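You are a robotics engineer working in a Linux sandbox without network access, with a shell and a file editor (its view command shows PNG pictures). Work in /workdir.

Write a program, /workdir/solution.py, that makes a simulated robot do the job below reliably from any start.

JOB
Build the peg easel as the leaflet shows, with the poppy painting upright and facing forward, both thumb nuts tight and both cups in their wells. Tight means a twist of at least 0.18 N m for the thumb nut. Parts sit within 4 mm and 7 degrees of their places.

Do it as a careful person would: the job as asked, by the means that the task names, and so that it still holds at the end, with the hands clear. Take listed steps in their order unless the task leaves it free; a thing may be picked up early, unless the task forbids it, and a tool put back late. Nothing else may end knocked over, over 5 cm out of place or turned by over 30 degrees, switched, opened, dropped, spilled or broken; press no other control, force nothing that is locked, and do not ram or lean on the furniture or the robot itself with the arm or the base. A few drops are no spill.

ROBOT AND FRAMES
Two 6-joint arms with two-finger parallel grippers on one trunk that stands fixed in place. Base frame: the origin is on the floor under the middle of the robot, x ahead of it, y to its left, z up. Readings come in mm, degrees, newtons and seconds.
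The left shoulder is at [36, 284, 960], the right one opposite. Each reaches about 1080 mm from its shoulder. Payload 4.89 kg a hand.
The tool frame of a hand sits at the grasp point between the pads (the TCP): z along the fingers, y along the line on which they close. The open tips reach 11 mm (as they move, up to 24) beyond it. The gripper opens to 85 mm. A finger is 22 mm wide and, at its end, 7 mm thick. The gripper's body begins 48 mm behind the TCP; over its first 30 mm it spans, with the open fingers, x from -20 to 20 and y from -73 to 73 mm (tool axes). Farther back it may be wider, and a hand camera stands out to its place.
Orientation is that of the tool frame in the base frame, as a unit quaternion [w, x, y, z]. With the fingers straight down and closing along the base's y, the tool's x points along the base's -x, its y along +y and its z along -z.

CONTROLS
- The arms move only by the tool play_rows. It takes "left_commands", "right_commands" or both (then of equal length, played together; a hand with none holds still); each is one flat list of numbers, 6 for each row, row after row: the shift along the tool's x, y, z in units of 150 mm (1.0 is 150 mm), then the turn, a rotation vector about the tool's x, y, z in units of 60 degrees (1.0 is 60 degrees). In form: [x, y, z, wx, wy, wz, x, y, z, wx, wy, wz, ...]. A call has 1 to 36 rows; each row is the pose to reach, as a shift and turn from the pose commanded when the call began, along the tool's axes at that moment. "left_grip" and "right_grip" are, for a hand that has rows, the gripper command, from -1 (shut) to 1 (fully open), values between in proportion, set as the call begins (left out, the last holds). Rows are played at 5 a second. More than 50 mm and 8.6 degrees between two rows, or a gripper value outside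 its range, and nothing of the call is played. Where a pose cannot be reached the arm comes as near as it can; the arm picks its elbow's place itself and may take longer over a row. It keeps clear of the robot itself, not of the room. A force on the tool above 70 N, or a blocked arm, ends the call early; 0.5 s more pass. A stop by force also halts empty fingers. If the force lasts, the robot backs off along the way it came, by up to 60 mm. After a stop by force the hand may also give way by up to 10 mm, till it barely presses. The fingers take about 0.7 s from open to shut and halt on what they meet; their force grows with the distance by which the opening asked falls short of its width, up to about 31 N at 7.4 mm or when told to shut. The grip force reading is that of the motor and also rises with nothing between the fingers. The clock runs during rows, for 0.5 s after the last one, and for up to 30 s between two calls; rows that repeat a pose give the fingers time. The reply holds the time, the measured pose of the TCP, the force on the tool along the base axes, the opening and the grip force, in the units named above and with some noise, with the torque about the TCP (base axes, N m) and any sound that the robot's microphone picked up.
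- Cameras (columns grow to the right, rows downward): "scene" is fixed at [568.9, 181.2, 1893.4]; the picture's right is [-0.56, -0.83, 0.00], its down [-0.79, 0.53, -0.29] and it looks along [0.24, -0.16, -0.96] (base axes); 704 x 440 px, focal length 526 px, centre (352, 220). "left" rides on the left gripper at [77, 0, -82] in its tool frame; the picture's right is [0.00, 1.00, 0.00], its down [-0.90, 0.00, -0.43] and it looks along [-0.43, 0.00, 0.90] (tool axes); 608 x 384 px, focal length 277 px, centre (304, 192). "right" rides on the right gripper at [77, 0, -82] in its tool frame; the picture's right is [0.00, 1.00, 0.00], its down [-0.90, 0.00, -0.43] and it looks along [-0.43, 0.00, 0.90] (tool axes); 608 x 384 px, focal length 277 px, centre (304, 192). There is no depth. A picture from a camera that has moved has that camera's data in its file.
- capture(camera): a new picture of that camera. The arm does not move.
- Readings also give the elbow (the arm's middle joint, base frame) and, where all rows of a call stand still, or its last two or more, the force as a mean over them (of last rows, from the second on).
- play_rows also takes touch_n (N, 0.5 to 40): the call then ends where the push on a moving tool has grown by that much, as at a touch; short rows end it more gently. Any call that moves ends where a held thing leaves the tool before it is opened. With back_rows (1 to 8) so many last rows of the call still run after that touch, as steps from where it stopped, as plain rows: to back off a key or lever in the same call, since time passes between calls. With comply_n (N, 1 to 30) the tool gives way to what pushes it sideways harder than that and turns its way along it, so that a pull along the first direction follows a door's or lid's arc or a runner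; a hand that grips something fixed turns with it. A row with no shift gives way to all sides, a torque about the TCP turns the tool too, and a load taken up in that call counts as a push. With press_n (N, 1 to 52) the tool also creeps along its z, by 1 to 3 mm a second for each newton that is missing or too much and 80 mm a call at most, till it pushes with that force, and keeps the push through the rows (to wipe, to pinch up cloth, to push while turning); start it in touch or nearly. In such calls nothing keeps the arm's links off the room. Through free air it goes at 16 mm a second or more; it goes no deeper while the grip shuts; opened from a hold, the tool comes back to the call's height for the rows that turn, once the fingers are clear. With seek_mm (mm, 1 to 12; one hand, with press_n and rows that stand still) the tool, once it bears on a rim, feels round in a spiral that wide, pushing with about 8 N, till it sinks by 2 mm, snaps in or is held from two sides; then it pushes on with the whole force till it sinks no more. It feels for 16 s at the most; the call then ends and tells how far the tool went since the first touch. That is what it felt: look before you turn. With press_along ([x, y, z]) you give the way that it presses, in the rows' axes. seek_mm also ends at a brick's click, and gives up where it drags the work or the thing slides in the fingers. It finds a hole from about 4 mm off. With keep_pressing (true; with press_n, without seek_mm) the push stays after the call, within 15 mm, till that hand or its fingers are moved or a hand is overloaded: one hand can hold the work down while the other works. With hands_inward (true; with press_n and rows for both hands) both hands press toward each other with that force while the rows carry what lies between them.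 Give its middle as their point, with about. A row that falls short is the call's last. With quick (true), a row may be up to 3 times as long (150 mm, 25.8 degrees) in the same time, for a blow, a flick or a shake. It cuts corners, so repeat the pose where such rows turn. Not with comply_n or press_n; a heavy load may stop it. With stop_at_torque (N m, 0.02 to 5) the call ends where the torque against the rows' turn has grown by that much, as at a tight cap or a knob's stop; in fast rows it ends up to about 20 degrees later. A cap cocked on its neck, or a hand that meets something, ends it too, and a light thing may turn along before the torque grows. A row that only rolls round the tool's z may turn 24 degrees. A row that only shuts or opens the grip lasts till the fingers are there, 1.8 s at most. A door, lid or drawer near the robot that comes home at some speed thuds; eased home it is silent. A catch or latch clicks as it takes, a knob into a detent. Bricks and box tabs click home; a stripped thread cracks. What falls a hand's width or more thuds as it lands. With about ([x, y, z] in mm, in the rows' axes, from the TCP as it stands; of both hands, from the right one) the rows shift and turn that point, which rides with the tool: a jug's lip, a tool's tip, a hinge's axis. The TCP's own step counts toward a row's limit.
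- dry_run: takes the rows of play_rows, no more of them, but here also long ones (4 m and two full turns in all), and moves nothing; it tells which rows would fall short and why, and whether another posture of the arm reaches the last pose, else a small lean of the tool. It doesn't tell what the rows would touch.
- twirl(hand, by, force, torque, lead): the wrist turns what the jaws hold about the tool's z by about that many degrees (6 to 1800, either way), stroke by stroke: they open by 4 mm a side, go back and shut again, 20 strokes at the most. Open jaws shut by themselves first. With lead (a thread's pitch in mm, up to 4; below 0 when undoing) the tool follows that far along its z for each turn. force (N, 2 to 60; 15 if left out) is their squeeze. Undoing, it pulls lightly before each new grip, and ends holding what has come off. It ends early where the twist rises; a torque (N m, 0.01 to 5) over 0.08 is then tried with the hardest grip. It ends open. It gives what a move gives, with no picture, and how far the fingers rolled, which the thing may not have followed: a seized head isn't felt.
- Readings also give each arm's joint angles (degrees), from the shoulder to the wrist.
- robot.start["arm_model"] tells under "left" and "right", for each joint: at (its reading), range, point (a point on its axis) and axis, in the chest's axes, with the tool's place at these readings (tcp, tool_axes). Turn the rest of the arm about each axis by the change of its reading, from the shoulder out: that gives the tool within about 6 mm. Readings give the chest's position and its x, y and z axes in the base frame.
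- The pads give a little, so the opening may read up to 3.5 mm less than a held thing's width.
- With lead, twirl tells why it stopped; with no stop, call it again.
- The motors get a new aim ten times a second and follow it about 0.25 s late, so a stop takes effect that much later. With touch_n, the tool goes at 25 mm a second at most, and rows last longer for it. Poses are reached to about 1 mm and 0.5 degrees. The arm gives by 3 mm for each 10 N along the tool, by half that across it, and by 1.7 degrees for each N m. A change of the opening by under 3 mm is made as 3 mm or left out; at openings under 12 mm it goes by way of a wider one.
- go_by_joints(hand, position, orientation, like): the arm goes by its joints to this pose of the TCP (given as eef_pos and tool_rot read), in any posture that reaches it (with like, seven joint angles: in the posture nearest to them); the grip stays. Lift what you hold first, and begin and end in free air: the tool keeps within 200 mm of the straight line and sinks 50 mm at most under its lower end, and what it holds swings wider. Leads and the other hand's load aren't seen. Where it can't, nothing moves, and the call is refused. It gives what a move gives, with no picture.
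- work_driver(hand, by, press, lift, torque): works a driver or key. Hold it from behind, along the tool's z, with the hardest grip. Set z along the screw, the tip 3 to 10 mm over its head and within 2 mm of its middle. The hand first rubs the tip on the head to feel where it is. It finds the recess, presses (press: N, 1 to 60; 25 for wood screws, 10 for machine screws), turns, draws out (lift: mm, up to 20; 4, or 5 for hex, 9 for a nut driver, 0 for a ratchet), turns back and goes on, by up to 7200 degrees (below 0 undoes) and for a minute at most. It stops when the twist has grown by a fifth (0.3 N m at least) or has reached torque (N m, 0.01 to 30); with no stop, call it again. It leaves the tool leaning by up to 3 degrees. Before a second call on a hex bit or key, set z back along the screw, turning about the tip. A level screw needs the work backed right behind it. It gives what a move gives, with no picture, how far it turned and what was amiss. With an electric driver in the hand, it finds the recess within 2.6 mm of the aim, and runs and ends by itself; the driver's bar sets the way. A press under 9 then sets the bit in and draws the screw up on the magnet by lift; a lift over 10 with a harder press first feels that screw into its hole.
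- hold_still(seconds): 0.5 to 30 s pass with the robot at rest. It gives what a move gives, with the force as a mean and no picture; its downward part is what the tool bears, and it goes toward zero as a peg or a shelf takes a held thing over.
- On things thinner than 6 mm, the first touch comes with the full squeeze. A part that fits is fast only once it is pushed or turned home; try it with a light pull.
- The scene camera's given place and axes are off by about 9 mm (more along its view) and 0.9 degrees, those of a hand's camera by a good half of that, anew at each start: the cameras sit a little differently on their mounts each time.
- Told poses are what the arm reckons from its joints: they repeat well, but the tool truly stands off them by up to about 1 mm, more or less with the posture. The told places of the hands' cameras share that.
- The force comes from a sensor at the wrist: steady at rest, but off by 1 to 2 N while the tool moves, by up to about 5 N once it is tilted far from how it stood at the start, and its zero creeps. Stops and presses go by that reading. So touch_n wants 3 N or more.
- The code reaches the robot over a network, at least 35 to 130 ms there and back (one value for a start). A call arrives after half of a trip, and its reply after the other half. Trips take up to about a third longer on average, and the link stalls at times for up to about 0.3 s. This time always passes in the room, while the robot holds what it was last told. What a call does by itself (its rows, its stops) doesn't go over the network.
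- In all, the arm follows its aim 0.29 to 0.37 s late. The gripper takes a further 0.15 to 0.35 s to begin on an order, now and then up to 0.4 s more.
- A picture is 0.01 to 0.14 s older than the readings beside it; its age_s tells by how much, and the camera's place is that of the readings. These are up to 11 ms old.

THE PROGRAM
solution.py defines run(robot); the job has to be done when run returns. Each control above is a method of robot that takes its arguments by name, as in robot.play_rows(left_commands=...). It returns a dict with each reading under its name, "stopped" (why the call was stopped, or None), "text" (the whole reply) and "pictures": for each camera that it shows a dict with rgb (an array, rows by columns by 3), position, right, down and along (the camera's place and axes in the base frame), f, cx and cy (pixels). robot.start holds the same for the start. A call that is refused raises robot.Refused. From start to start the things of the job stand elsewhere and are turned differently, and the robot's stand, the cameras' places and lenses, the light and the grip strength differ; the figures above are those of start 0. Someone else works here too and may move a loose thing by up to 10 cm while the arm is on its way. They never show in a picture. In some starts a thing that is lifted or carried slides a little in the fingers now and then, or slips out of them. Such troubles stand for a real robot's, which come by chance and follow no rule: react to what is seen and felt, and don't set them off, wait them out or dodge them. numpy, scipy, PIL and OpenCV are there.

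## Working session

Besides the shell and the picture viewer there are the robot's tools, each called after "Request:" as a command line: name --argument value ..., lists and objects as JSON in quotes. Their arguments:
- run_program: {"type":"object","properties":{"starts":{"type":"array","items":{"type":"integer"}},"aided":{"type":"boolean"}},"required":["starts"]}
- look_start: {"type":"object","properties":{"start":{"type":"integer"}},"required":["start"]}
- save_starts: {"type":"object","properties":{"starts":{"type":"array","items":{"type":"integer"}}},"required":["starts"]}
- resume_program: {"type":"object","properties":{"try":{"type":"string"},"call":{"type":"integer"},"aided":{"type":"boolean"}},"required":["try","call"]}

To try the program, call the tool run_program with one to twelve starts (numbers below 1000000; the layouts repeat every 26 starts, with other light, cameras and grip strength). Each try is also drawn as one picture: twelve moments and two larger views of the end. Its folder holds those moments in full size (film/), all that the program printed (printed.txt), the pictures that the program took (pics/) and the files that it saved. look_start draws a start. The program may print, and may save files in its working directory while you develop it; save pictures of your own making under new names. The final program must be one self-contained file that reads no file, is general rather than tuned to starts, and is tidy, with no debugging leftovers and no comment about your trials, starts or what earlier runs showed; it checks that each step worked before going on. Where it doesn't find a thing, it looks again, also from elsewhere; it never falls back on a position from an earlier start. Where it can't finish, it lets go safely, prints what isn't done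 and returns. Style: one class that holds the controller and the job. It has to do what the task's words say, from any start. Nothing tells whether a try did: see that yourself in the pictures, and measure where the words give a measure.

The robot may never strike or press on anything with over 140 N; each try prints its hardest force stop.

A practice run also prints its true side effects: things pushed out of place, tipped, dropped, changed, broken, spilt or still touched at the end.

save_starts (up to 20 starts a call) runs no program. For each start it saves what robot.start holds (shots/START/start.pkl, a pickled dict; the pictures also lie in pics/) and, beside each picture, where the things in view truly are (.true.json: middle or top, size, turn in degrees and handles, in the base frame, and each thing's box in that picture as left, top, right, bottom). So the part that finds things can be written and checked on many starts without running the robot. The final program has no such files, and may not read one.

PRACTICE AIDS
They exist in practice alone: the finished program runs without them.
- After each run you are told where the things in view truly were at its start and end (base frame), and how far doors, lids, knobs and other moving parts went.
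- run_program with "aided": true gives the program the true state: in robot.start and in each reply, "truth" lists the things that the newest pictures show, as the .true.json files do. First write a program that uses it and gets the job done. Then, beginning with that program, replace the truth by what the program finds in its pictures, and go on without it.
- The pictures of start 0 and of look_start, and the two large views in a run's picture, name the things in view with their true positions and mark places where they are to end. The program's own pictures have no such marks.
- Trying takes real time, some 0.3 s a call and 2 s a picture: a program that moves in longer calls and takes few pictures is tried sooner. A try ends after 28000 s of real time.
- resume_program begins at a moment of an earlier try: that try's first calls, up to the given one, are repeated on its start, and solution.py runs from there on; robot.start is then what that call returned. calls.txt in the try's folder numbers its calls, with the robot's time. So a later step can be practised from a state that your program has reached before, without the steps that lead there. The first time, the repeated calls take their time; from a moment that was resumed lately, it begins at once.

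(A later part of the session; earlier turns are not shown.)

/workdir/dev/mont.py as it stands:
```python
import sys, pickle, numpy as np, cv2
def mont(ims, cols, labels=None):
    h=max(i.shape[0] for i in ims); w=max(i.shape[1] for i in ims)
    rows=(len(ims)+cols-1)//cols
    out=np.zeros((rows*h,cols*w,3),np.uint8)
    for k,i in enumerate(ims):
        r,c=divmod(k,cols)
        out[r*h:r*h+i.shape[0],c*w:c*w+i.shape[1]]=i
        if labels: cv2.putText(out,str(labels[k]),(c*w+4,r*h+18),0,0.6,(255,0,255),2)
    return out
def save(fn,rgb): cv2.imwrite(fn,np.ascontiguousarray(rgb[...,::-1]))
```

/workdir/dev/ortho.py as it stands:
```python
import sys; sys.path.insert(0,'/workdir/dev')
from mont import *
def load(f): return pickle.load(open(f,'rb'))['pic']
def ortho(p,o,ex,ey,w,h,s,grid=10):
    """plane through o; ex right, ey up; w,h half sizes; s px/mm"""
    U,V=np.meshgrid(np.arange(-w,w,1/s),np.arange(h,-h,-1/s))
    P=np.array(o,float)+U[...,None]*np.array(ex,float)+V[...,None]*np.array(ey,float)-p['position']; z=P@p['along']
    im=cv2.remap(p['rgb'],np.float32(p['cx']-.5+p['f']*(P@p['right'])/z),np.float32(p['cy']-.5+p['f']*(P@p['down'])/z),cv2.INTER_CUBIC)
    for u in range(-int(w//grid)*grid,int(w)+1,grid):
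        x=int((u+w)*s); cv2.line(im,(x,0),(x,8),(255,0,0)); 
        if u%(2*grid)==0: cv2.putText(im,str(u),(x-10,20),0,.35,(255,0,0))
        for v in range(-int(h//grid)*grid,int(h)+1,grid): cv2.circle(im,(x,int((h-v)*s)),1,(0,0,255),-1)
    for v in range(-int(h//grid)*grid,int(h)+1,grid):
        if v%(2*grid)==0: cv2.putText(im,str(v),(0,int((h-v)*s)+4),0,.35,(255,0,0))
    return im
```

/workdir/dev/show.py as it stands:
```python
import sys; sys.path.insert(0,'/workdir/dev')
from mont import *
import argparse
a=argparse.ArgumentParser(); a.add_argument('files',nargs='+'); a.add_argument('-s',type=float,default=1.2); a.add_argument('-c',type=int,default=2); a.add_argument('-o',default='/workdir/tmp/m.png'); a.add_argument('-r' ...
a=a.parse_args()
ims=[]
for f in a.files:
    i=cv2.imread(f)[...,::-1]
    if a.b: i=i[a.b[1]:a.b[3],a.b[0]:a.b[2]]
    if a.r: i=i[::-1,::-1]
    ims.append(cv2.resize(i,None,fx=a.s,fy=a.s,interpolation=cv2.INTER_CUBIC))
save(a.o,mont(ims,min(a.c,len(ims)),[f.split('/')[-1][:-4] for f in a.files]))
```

View /workdir/tmp/a.png

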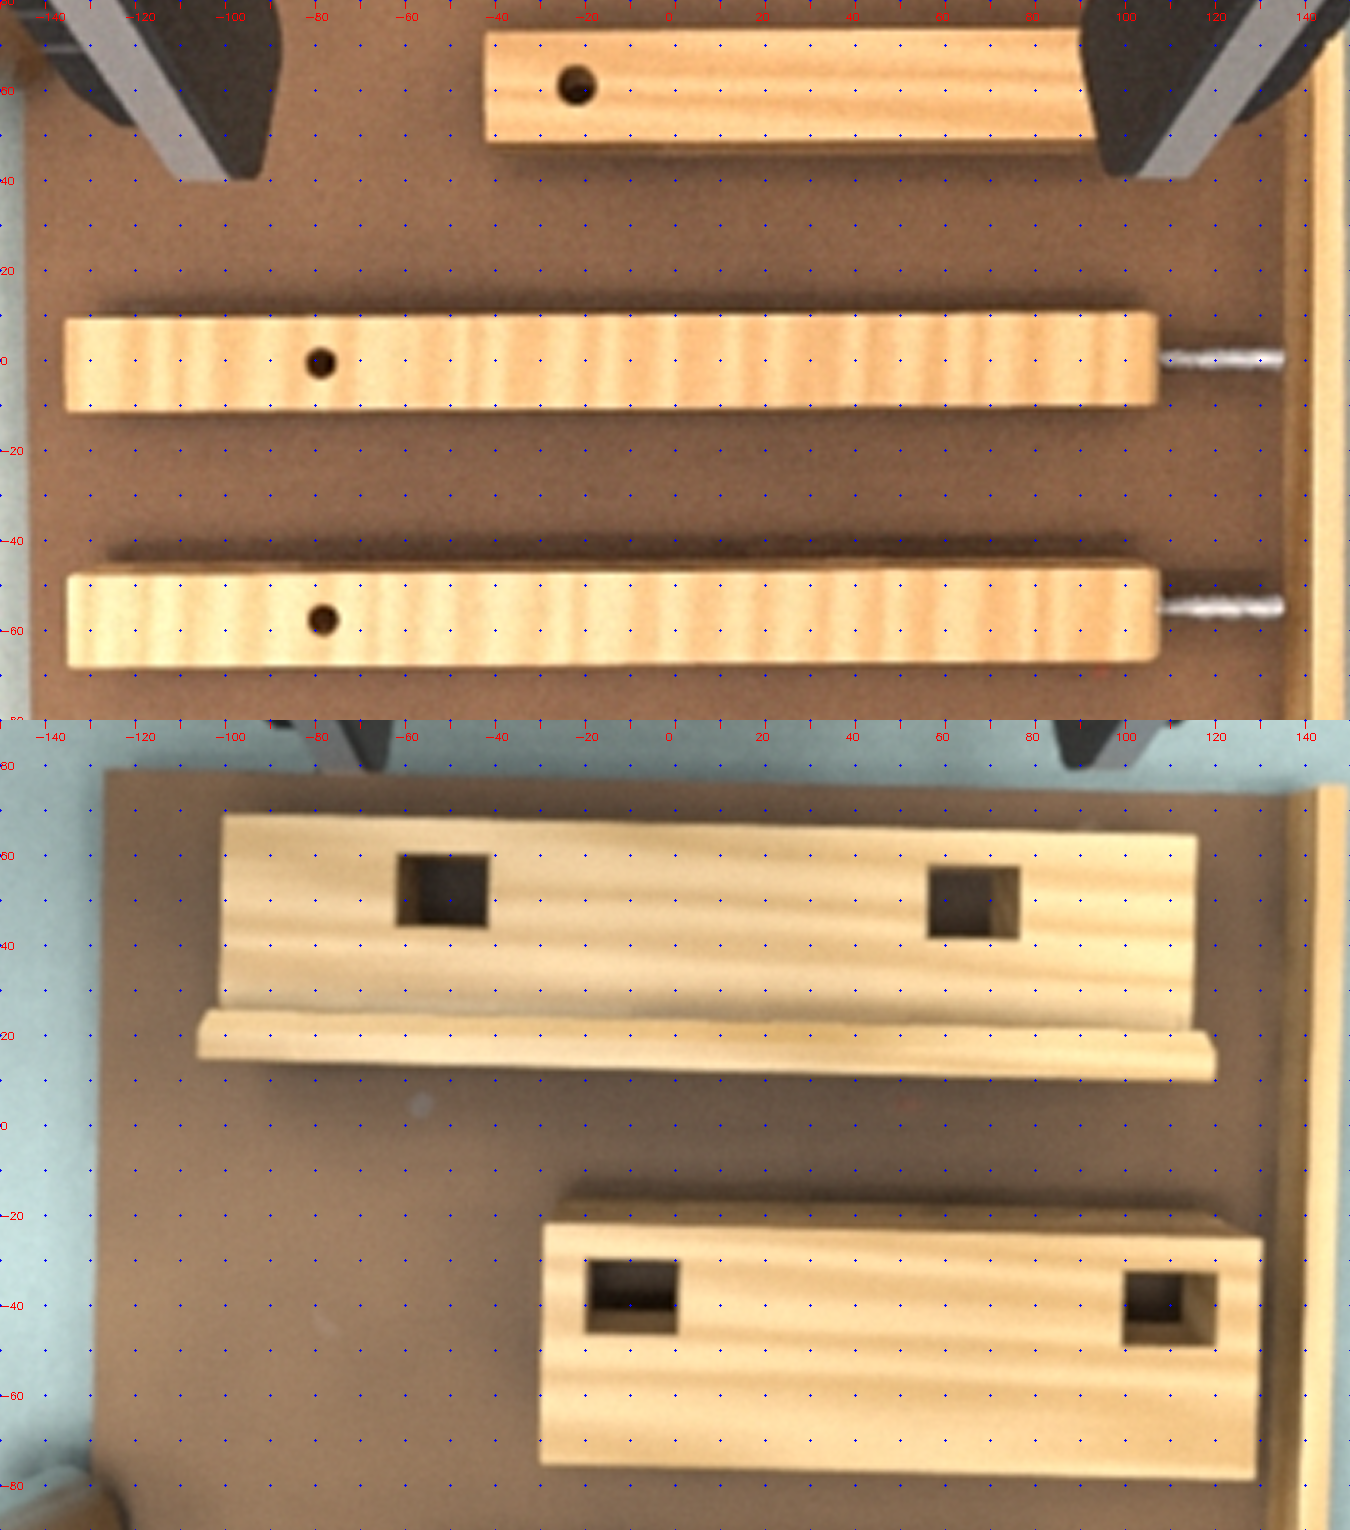

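View /workdir/tmp/b.png

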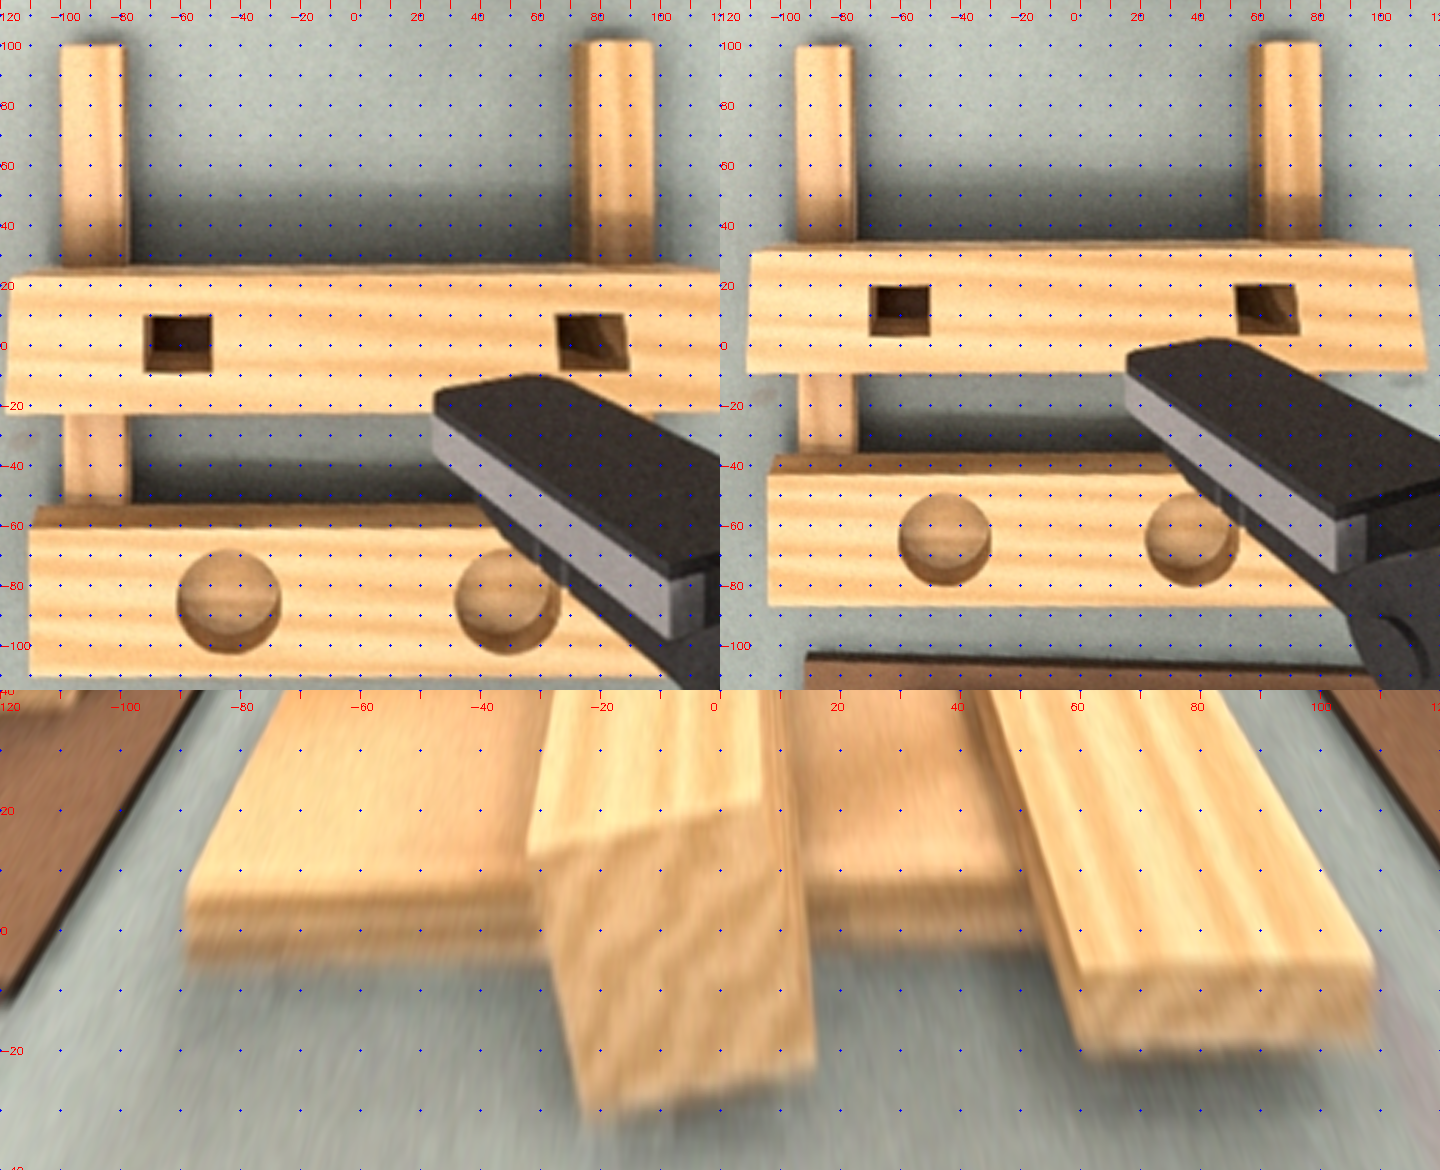

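```bash
cd /workdir; cat > dev/measure.py <<'E'
import sys; sys.path.insert(0,'/workdir/dev')
from mont import *
from scipy.spatial.transform import Rotation as Rot
from scipy.optimize import least_squares
from scipy.ndimage import map_coordinates
def shift(x=0,y=0,z=0): T=np.eye(4); T[:3,3]=x,y,z; return T
def turn(a,d): T=np.eye(4); T[:3,:3]=Rot.from_euler(a,d,degrees=True).as_matrix(); return T
def tw(v): T=np.eye(4); T[:3,:3]=Rot.from_rotvec(v[3:],degrees=True).as_matrix(); T[:3,3]=v[:3]; return T
def ap(T,P): return P@T[:3,:3].T+T[:3,3]
I=np.eye(4)
def seg(a,b,n): t=((np.arange(n)+.5)/n*.9+.05)[:,None]; a=np.array(a,float);b=np.array(b,float); return a+(b-a)*t,np.tile((b-a)/np.linalg.norm(b-a),(n,1))
def rect(x,y,z,w,h,n=4):
    c=[(x-w/2,y-h/2,z),(x+w/2,y-h/2,z),(x+w/2,y+h/2,z),(x-w/2,y+h/2,z)]
    return [seg(c[i],c[(i+1)%4],n) for i in range(4)]
def circ(x,y,z,d,n=16):
    a=np.arange(n)*2*np.pi/n; return [(np.c_[x+d/2*np.cos(a),y+d/2*np.sin(a),z+0*a],np.c_[-np.sin(a),np.cos(a),0*a])]
def box(lo,hi,n=(24,6,4)):
    E=[]
    for k in range(3):
        i,j=(k+1)%3,(k+2)%3
        for u in(lo,hi):
            for v in(lo,hi):
                a=np.zeros(3);a[i]=u[i];a[j]=v[j];b=a.copy();a[k]=lo[k];b[k]=hi[k];E.append(seg(a,b,n[k]))
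    return E
def mv(T,E): return [(ap(T,P),D@T[:3,:3].T) for P,D in E]
D0=dict(lean=12,by=11.5,bz=55,bw=40,bh=45,sw=21,sd=17,sy=0,ty0=-102.5,ty1=-55,tz0=14,tz1=26,wx=45,wy=-79,wd=35,fx=90,fw=24,fy0=-100,fy1=102.5,
 ul=240,uh=56,ud=6.8,rd=8.5,lz=20,lip=7,lw=21,ld=17,ly=10,hw=21,hd=17,hy=10,hz=9,hr=7,hb=7,kl=80,kw=28,kx=27,kd=6.8,ux=20,uy=16,lly=54)
def models(d):
    g=type('g',(),d); M={}
    def mk(bs,E): return [(T,np.array(l,float),np.array(h,float)) for T,l,h,n in bs],[e for T,l,h,n in bs for e in mv(T,box(l,h,n))]+E
    B=shift(0,g.by,g.bz)@turn('x',-g.lean)
    M['base']=mk([(B,(-110,-g.bw/2,-g.bh),(110,g.bw/2,0),(24,6,6)),(I,(-110,g.ty0,g.tz0),(110,g.ty1,g.tz1),(24,6,2))]+[(I,(s*g.fx-g.fw/2,g.fy0,0),(s*g.fx+g.fw/2,g.fy1,g.tz0),(4,24,2)) for s in(-1,1)],
      [e for s in(-1,1) for e in mv(B,rect(60*s,g.sy,0,g.sw,g.sd))+circ(s*g.wx,g.wy,g.tz1,g.wd)])
    M['up']=mk([(I,(-g.ux/2,-g.uy/2,0),(g.ux/2,g.uy/2,g.ul),(4,3,24))],mv(shift(0,-g.uy/2,g.uh)@turn('x',90),circ(0,0,0,g.ud)))
    M['rail']=mk([(I,(-80,-12,0),(80,12,16),(20,4,3))],[e for s in(-1,1) for e in circ(60*s,0,16,g.rd)])
    M['ledge']=mk([(I,(-110,-27,0),(110,27,g.lz),(24,8,3)),(I,(-110,-27,g.lz),(110,-27+g.lip,29),(24,2,2))],[e for s in(-1,1) for e in rect(60*s,g.ly,g.lz,g.lw,g.ld)])
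    M['holder']=mk([(I,(-80,-27,g.hz),(80,27,23),(20,8,3)),(I,(-80,-27,0),(80,-27+g.hr,g.hz),(20,2,2)),(I,(-80,27-g.hb,0),(80,27,g.hz),(20,2,2))],[e for s in(-1,1) for e in rect(60*s,g.hy,23,g.hw,g.hd)])
    M['block']=mk([(I,(-g.kl/2,-g.kw/2,0),(g.kl/2,g.kw/2,30),(10,4,4))],[e for s in(-1,1) for e in circ(g.kx*s,0,30,g.kd)])
    return {k:(b,np.vstack([e[0] for e in E]),np.vstack([e[1] for e in E])) for k,(b,E) in M.items()}
U=turn('z',-90)@turn('x',-90)@shift(0,0,-135)
things=[('base',shift(813,-14,740)),('up',shift(863,205,754)@U),('up',shift(863,149,754)@U),('rail',shift(900,265,746)),('ledge',shift(861,-203,746)@turn('z',-1)),('holder',shift(904,-294,746)@turn('z',-1)),('block',shift(940,335,746))]
pics=[]
import glob
for f in sorted(glob.glob('/workdir/runs/005_start0/*.pkl')):
    if f.endswith('sc.pkl'): continue
    d=pickle.load(open(f,'rb')); p=d['pic']; r=d['reply']
    h=0 if np.linalg.norm(p['position']-r['left_eef_pos'])<130 else 1
    C=np.eye(4); C[:3]=np.c_[p['right'],p['down'],p['along'],p['position']]
    u,_,v=np.linalg.svd(C[:3,:3]); C[:3,:3]=u@v
    pics.append((f.split('/')[-1][:-4],h,C,p,cv2.GaussianBlur(np.float32(p['rgb']),(0,0),.7)))
keys=list(D0); nk=len(keys)
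x=np.r_[[float(D0[k]) for k in keys],np.zeros(3*len(things)),np.zeros(12),np.zeros(6*len(pics)),np.zeros(4)]
x0=x.copy(); sig=np.r_[np.ones(nk)*3,np.tile([.5,.5,.5],len(things)),np.tile([5,5,5,.6,.6,.6],2),np.tile([.3,.3,.3,.03,.03,.03],len(pics)),[2,2,.02,.02]]
sig[nk+18:nk+21]=5
def un(x):
    M=models(dict(zip(keys,x[:nk]))); o=nk; Ts=[]
    for n,T in things: v=x[o:o+3]; o+=3; Ts.append(shift(v[0],v[1])@shift(*T[:3,3])@turn('z',v[2])@shift(*-T[:3,3])@T)
    m=[tw(x[o:o+6]),tw(x[o+6:o+12])]; o+=12
    return M,Ts,[p[2]@m[p[1]]@tw(x[o+6*i:o+6*i+6]) for i,p in enumerate(pics)]
def proj(C,p,P,x,h):
    Q=ap(np.linalg.inv(C),P); q=Q[:,:2]/Q[:,2:]; q=q*(1+x[-2+h]*(q**2).sum(1,keepdims=True)); return q*(p['f']+x[-4+h])+[p['cx']-.5,p['cy']-.5],Q[:,2]
def blocked(c,P,T,lo,hi):
    Ti=np.linalg.inv(T); a=ap(Ti,P); d=ap(Ti,c[None])-a; d[abs(d)<1e-9]=1e-9
    t0=(lo+.2-a)/d;t1=(hi-.2-a)/d; return np.maximum(np.minimum(t0,t1).max(1),0)<np.minimum(np.maximum(t0,t1).min(1),1)
def match(x,rng):
    M,Ts,Cs=un(x); obs=[]
    for i,(nm,h,_,p,im) in enumerate(pics):
        C=Cs[i]
        for j,(n,_) in enumerate(things):
            P=ap(Ts[j],M[n][1]); Dr=M[n][2]@Ts[j][:3,:3].T
            uv,z=proj(C,p,P,x,h); ok=(z>40)&(z<330)&(uv>10).all(1)&(uv<[598,374]).all(1)
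            ok&=~((uv[:,1]>235)&(abs(uv[:,0]-304)>90))
            for k,(n2,_) in enumerate(things):
                for T,lo,hi in M[n2][0]: ok&=~blocked(C[:3,3],P,Ts[k]@T,lo,hi)
            for a,(T,lo,hi) in enumerate(M[n][0]):
                q=ap(np.linalg.inv(T),M[n][1]); on=((q>lo-.3)&(q<hi+.3)).all(1); own=np.zeros(len(q),bool)
                cnt=((abs(q-lo)<.01)|(abs(q-hi)<.01)).sum(1)
                if a==0: tot=np.zeros(len(q))
                tot+=on
            ok&=tot<2
            idx=np.where(ok)[0]
            if not len(idx): continue
            uv=uv[idx]; t=proj(C,p,P[idx]+Dr[idx],x,h)[0]-uv; t/=np.linalg.norm(t,axis=1,keepdims=True); nr=np.c_[-t[:,1],t[:,0]]
            dd=np.linalg.norm(uv[:,None]-uv[None],axis=2); per=abs(((uv[:,None]-uv[None])*nr[:,None]).sum(2))
            amb=((dd<12)&(per<3.5)&(abs(t@t.T)>.97)&(np.linalg.norm(np.cross(P[idx][:,None]-P[idx][None],Dr[idx][:,None]),axis=2)>5)).any(1)
            s=np.arange(-rng-1,rng+1.01,.25); S=uv[:,None]+s[None,:,None]*nr[:,None]
            pr=sum(cv2.remap(im,np.float32(S[...,0]+k*t[:,:1]),np.float32(S[...,1]+k*t[:,1:]),cv2.INTER_CUBIC) for k in(-1,0,1))/3
            g=np.linalg.norm(pr[:,4:]-pr[:,:-4],axis=2); s=s[2:-2]
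            k=(g*np.exp(-.5*(s/rng)**2)).argmax(1); r=np.arange(len(k))
            for _ in range(3): k=np.clip(k,1,len(s)-2); k=k+(g[r,k+1]>g[r,k])-1*(g[r,k-1]>g[r,k])
            good=(k>0)&(k<len(s)-1)&~amb; k=np.clip(k,1,len(s)-2)
            off=s[k]+.125*(g[r,k+1]-g[r,k-1])/np.maximum(2*g[r,k]-g[r,k+1]-g[r,k-1],1e-3); good&=(g[r,k]>9)&(abs(off)<rng)
            obs.append((i,j,idx[good],(uv+off[:,None]*nr)[good],nr[good],np.minimum(g[r,k][good]/20,1)))
    return obs
def res(x,obs):
    M,Ts,Cs=un(x)
    return np.concatenate([((proj(Cs[i],pics[i][3],ap(Ts[j],M[things[j][0]][1][idx]),x,pics[i][1])[0]-uv)*nr).sum(1)*w for i,j,idx,uv,nr,w in obs])
for it,rng in enumerate([14,12,9,7,5,4,3,2.5,2,2]):
    obs=match(x,rng); sg=sig.copy()
    if it<3: sg[:nk]=.01; sg[-4:]=1e-5; sg[nk+3*len(things)+12:-4]=1e-3
    r0=res(x,obs); J=np.array([(res(x+1e-3*e,obs)-r0)/1e-3 for e in np.eye(len(x))]).T; dx=np.zeros(len(x))
    for _ in range(8):
        r=r0+J@dx; w=1/(1+(r/(rng/5))**2)**2
        H=(J.T*w)@J+np.diag(1/sg**2); dx=-np.linalg.solve(H,(J.T*w)@r0+(x-x0)/sg**2)
    x=x+dx; print(rng,len(r),np.median(abs(r)).round(3))
print({k:round(float(v),2) for k,v in zip(keys,x)}); o=nk+3*len(things)
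np.set_printoptions(precision=2,suppress=True,linewidth=150)
print(x[nk:o].reshape(-1,3).T); print(x[o:o+12].reshape(2,6)); print(abs(x[o+12:-4].reshape(-1,6)).mean(0),abs(x[o+12:-4].reshape(-1,6)).max(0)); print(x[-4:]*[1,1,100,100])
M,Ts,Cs=un(x); pickle.dump(({p[0]:(C,p[3]) for p,C in zip(pics,Cs)}),open('/workdir/tmp/cams.pkl','wb'))
for i,(nm,h,_,p,im) in enumerate(pics):
    o=cv2.resize(p['rgb'],None,fx=2,fy=2,interpolation=cv2.INTER_CUBIC)
    for a,j,idx,uv,nr,w in obs:
        if a==i:
            q=proj(Cs[i],p,ap(Ts[j],M[things[j][0]][1][idx]),x,h)[0]
            for u,v,n in zip(q,uv,nr): cv2.circle(o,tuple(np.int32(u*2+.5+.5)),1,(0,0,255) if abs((u-v)@n)<.6 else (255,0,0),-1)
    save(f'/workdir/tmp/fit_{nm}.png',o)
E
time python3 dev/measure.py; cd tmp; python3 ../dev/show.py fit_base_side.png fit_ledge_end.png -s 1 -c 1 -r
```

```text
Traceback (most recent call last):
  File "/workdir/dev/measure.py", line 47, in <module>
    h=0 if np.linalg.norm(p['position']-r['left_eef_pos'])<130 else 1
                                        ~^^^^^^^^^^^^^^^^
KeyError: 'left_eef_pos'

real	0m0.787s
user	0m0.646s
sys	0m0.145s
[ WARN:0@0.016] global loadsave.cpp:275 findDecoder imread_('fit_base_side.png'): can't open/read file: check file path/integrity
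Traceback (most recent call last):
  File "/workdir/tmp/../dev/show.py", line 8, in <module>
    i=cv2.imread(f)[...,::-1]
      ~~~~~~~~~~~~~^^^^^^^^^^
TypeError: 'NoneType' object is not subscriptable
```

View /workdir/tmp/m.png

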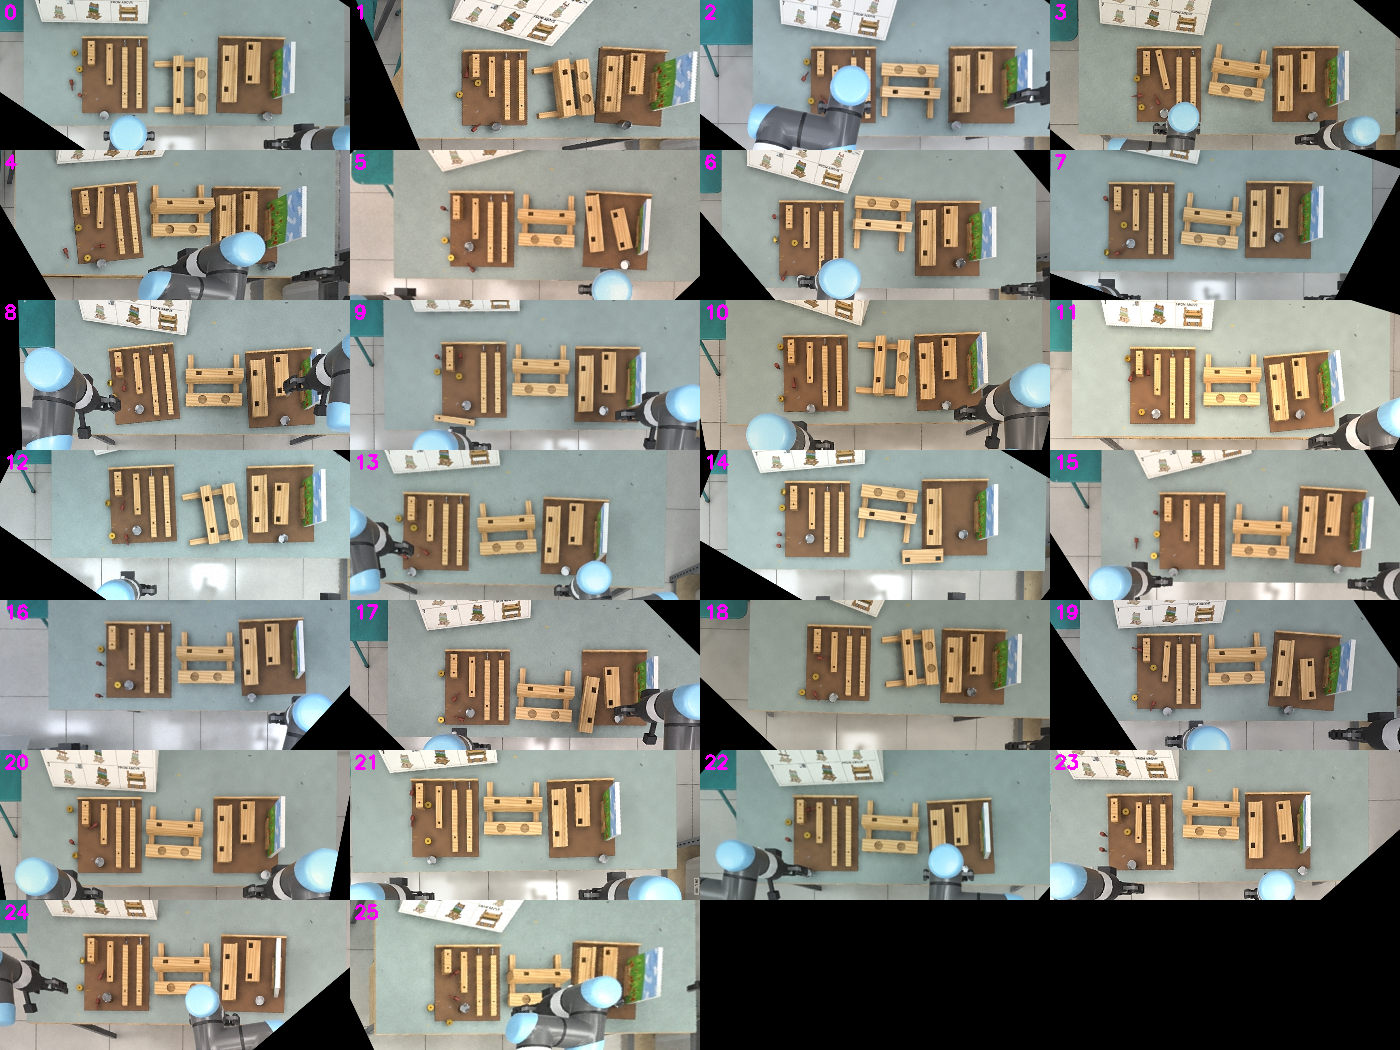

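```bash
cd /workdir; python3 -c "
import pickle; d=pickle.load(open('runs/005_start0/cup.pkl','rb')); print({k:v for k,v in d['reply'].items() if k!='truth'}); print({k:v for k,v in d['pic'].items() if k!='rgb'})"
sed -i "s/h=0 if np.linalg.norm(p\['position'\]-r\['left_eef_pos'\])<130 else 1/h=int(any(k in f for k in ['front','ledge','holder','paint']))/" dev/measure.py; time python3 dev/measure.py; cd tmp; python3 ../dev/show.py fit_base_side.png fit_ledge_end.png -s 1 -c 1 -r -b 200 100 1100 700
```

```text
{'stopped': None, 'text': 'taken', 'taken': ''}
{'position': array([658.4, 283.1, 923.2]), 'right': array([9.0e-04, 1.0e+00, 5.3e-03]), 'down': array([ 0.9643, -0.0023,  0.2649]), 'along': array([ 0.2649,  0.0049, -0.9643]), 'f': 277.4, 'cx': 304.0, 'cy': 192.0, 'age_s': 0.042}
14 4590 0.902
12 4614 0.659
9 4555 0.586
7 4483 0.192
5 4521 0.179
4 4500 0.17
3 4472 0.163
2.5 4467 0.158
2 4468 0.154
2 4454 0.153
{'lean': 11.6, 'by': 14.62, 'bz': 54.84, 'bw': 38.12, 'bh': 44.49, 'sw': 20.09, 'sd': 15.76, 'sy': -0.07, 'ty0': -102.63, 'ty1': -54.5, 'tz0': 16.04, 'tz1': 29.69, 'wx': 44.96, 'wy': -78.56, 'wd': 34.01, 'fx': 89.67, 'fw': 21.09, 'fy0': -101.71, 'fy1': 101.83, 'ul': 237.94, 'uh': 55.79, 'ud': 6.46, 'rd': 8.56, 'lz': 19.76, 'lip': 10.04, 'lw': 20.65, 'ld': 16.48, 'ly': 10.91, 'hw': 20.57, 'hd': 16.65, 'hy': 10.98, 'hz': 8.93, 'hr': 7.44, 'hb': 6.85, 'kl': 80.91, 'kw': 26.1, 'kx': 26.98, 'kd': 7.09, 'ux': 20.23, 'uy': 15.3, 'lly': 54.0}
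[[ 0.21  0.34  0.35  0.07  0.38  0.18 -0.05]
 [ 0.04 -0.04 -0.05  0.04  0.69  1.02  0.12]
 [ 0.17  0.05  0.05  0.06 -0.28 -0.32  0.07]]
[[ 2.52  1.92  4.31  0.44 -0.19  0.26]
 [ 7.16 -1.21 -2.91  0.24 -0.1  -0.  ]]
[0.07 0.1  0.05 0.01 0.   0.  ] [0.34 0.34 0.1  0.02 0.01 0.01]
[ 0.61  0.4  -0.1  -0.13]
real	0m15.808s
user	0m17.161s
sys	0m0.211s
```

View /workdir/tmp/m.png

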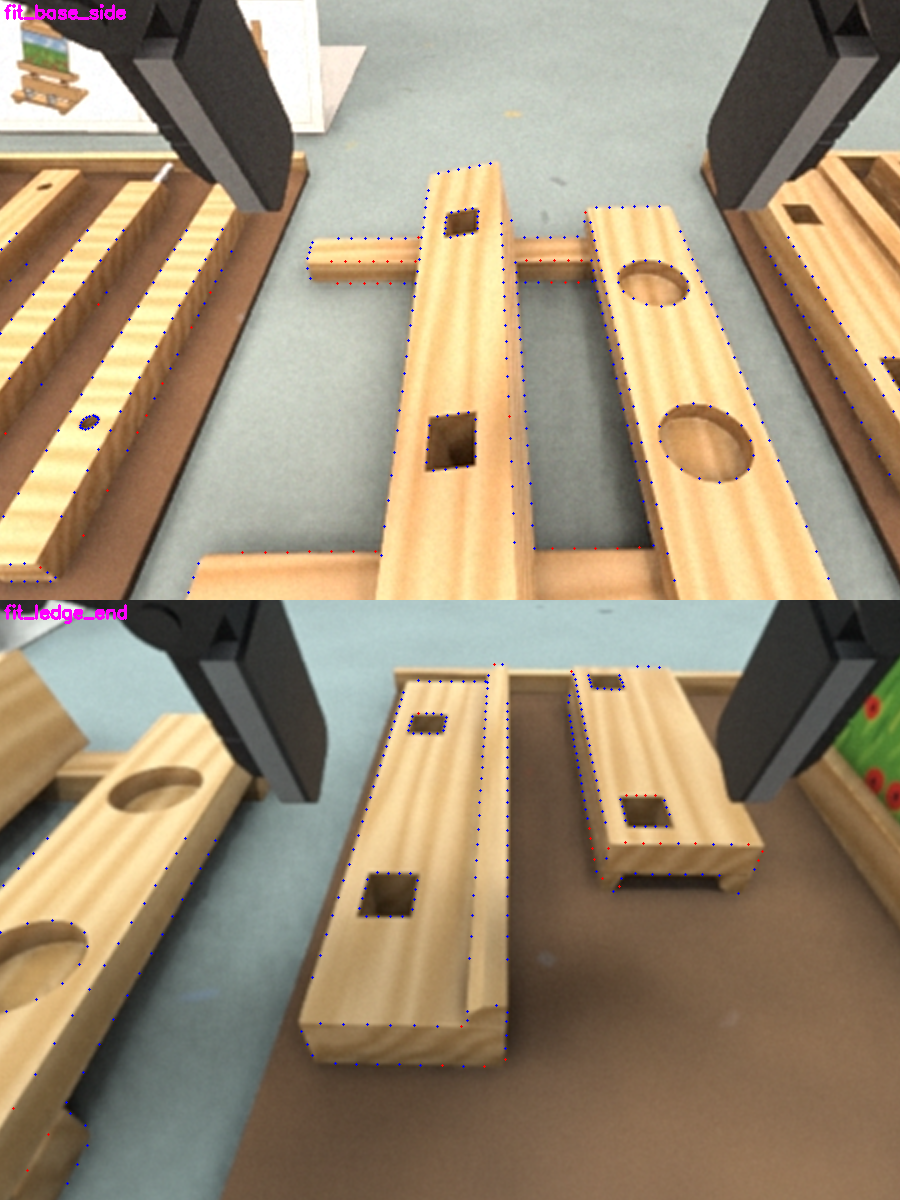

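```bash
cd /workdir; python3 -c "
import sys; sys.path.insert(0,'dev')
from ortho import *
K=pickle.load(open('tmp/cams.pkl','rb'))
def L(n):
    C,p=K[n]; return dict(p,position=C[:3,3],right=C[:3,0],down=C[:3,1],along=C[:3,2])
a=ortho(L('small'),[819,416,748],[1,0,0],[0,1,0],32,20,7,5)
b=ortho(L('peg'),[819,416,748],[1,0,0],[0,1,0],32,20,7,5)
c=ortho(L('base_front'),[776,379,762],[1,0,0],[0,0,1],32,28,7,5)
d=ortho(L('base_front'),[882,384,747],[1,0,0],[0,0,1],32,20,7,5)
e=ortho(L('nut'),[947,404,747],[0,-1,0],[0,0,1],32,20,7,5)
f=ortho(L('up_foot'),[882,384,747],[.7,-.7,0],[0,0,1],32,20,7,5)
g=ortho(L('base_front'),[703,284,759],[1,0,0],[0,0,1],32,28,7,5)
h=ortho(L('base_back'),[699,-348,759],[-1,0,0],[0,0,1],32,28,7,5)
i=ortho(L('paint2'),[767,-387,770],[0,-1,0],[0,0,1],32,28,7,5)
save('tmp/a.png',mont([a,b,c,d,e,f,g,h,i],3))
a=ortho(L('paint'),[857,-379,811],[-1,0,0],[0,0,1],110,80,3)
b=ortho(L('holder_top'),[857,-387,762],[1,0,0],[0,1,0],110,80,3)
save('tmp/b.png',mont([a,b],2))
"
```

```text
(no output)
```

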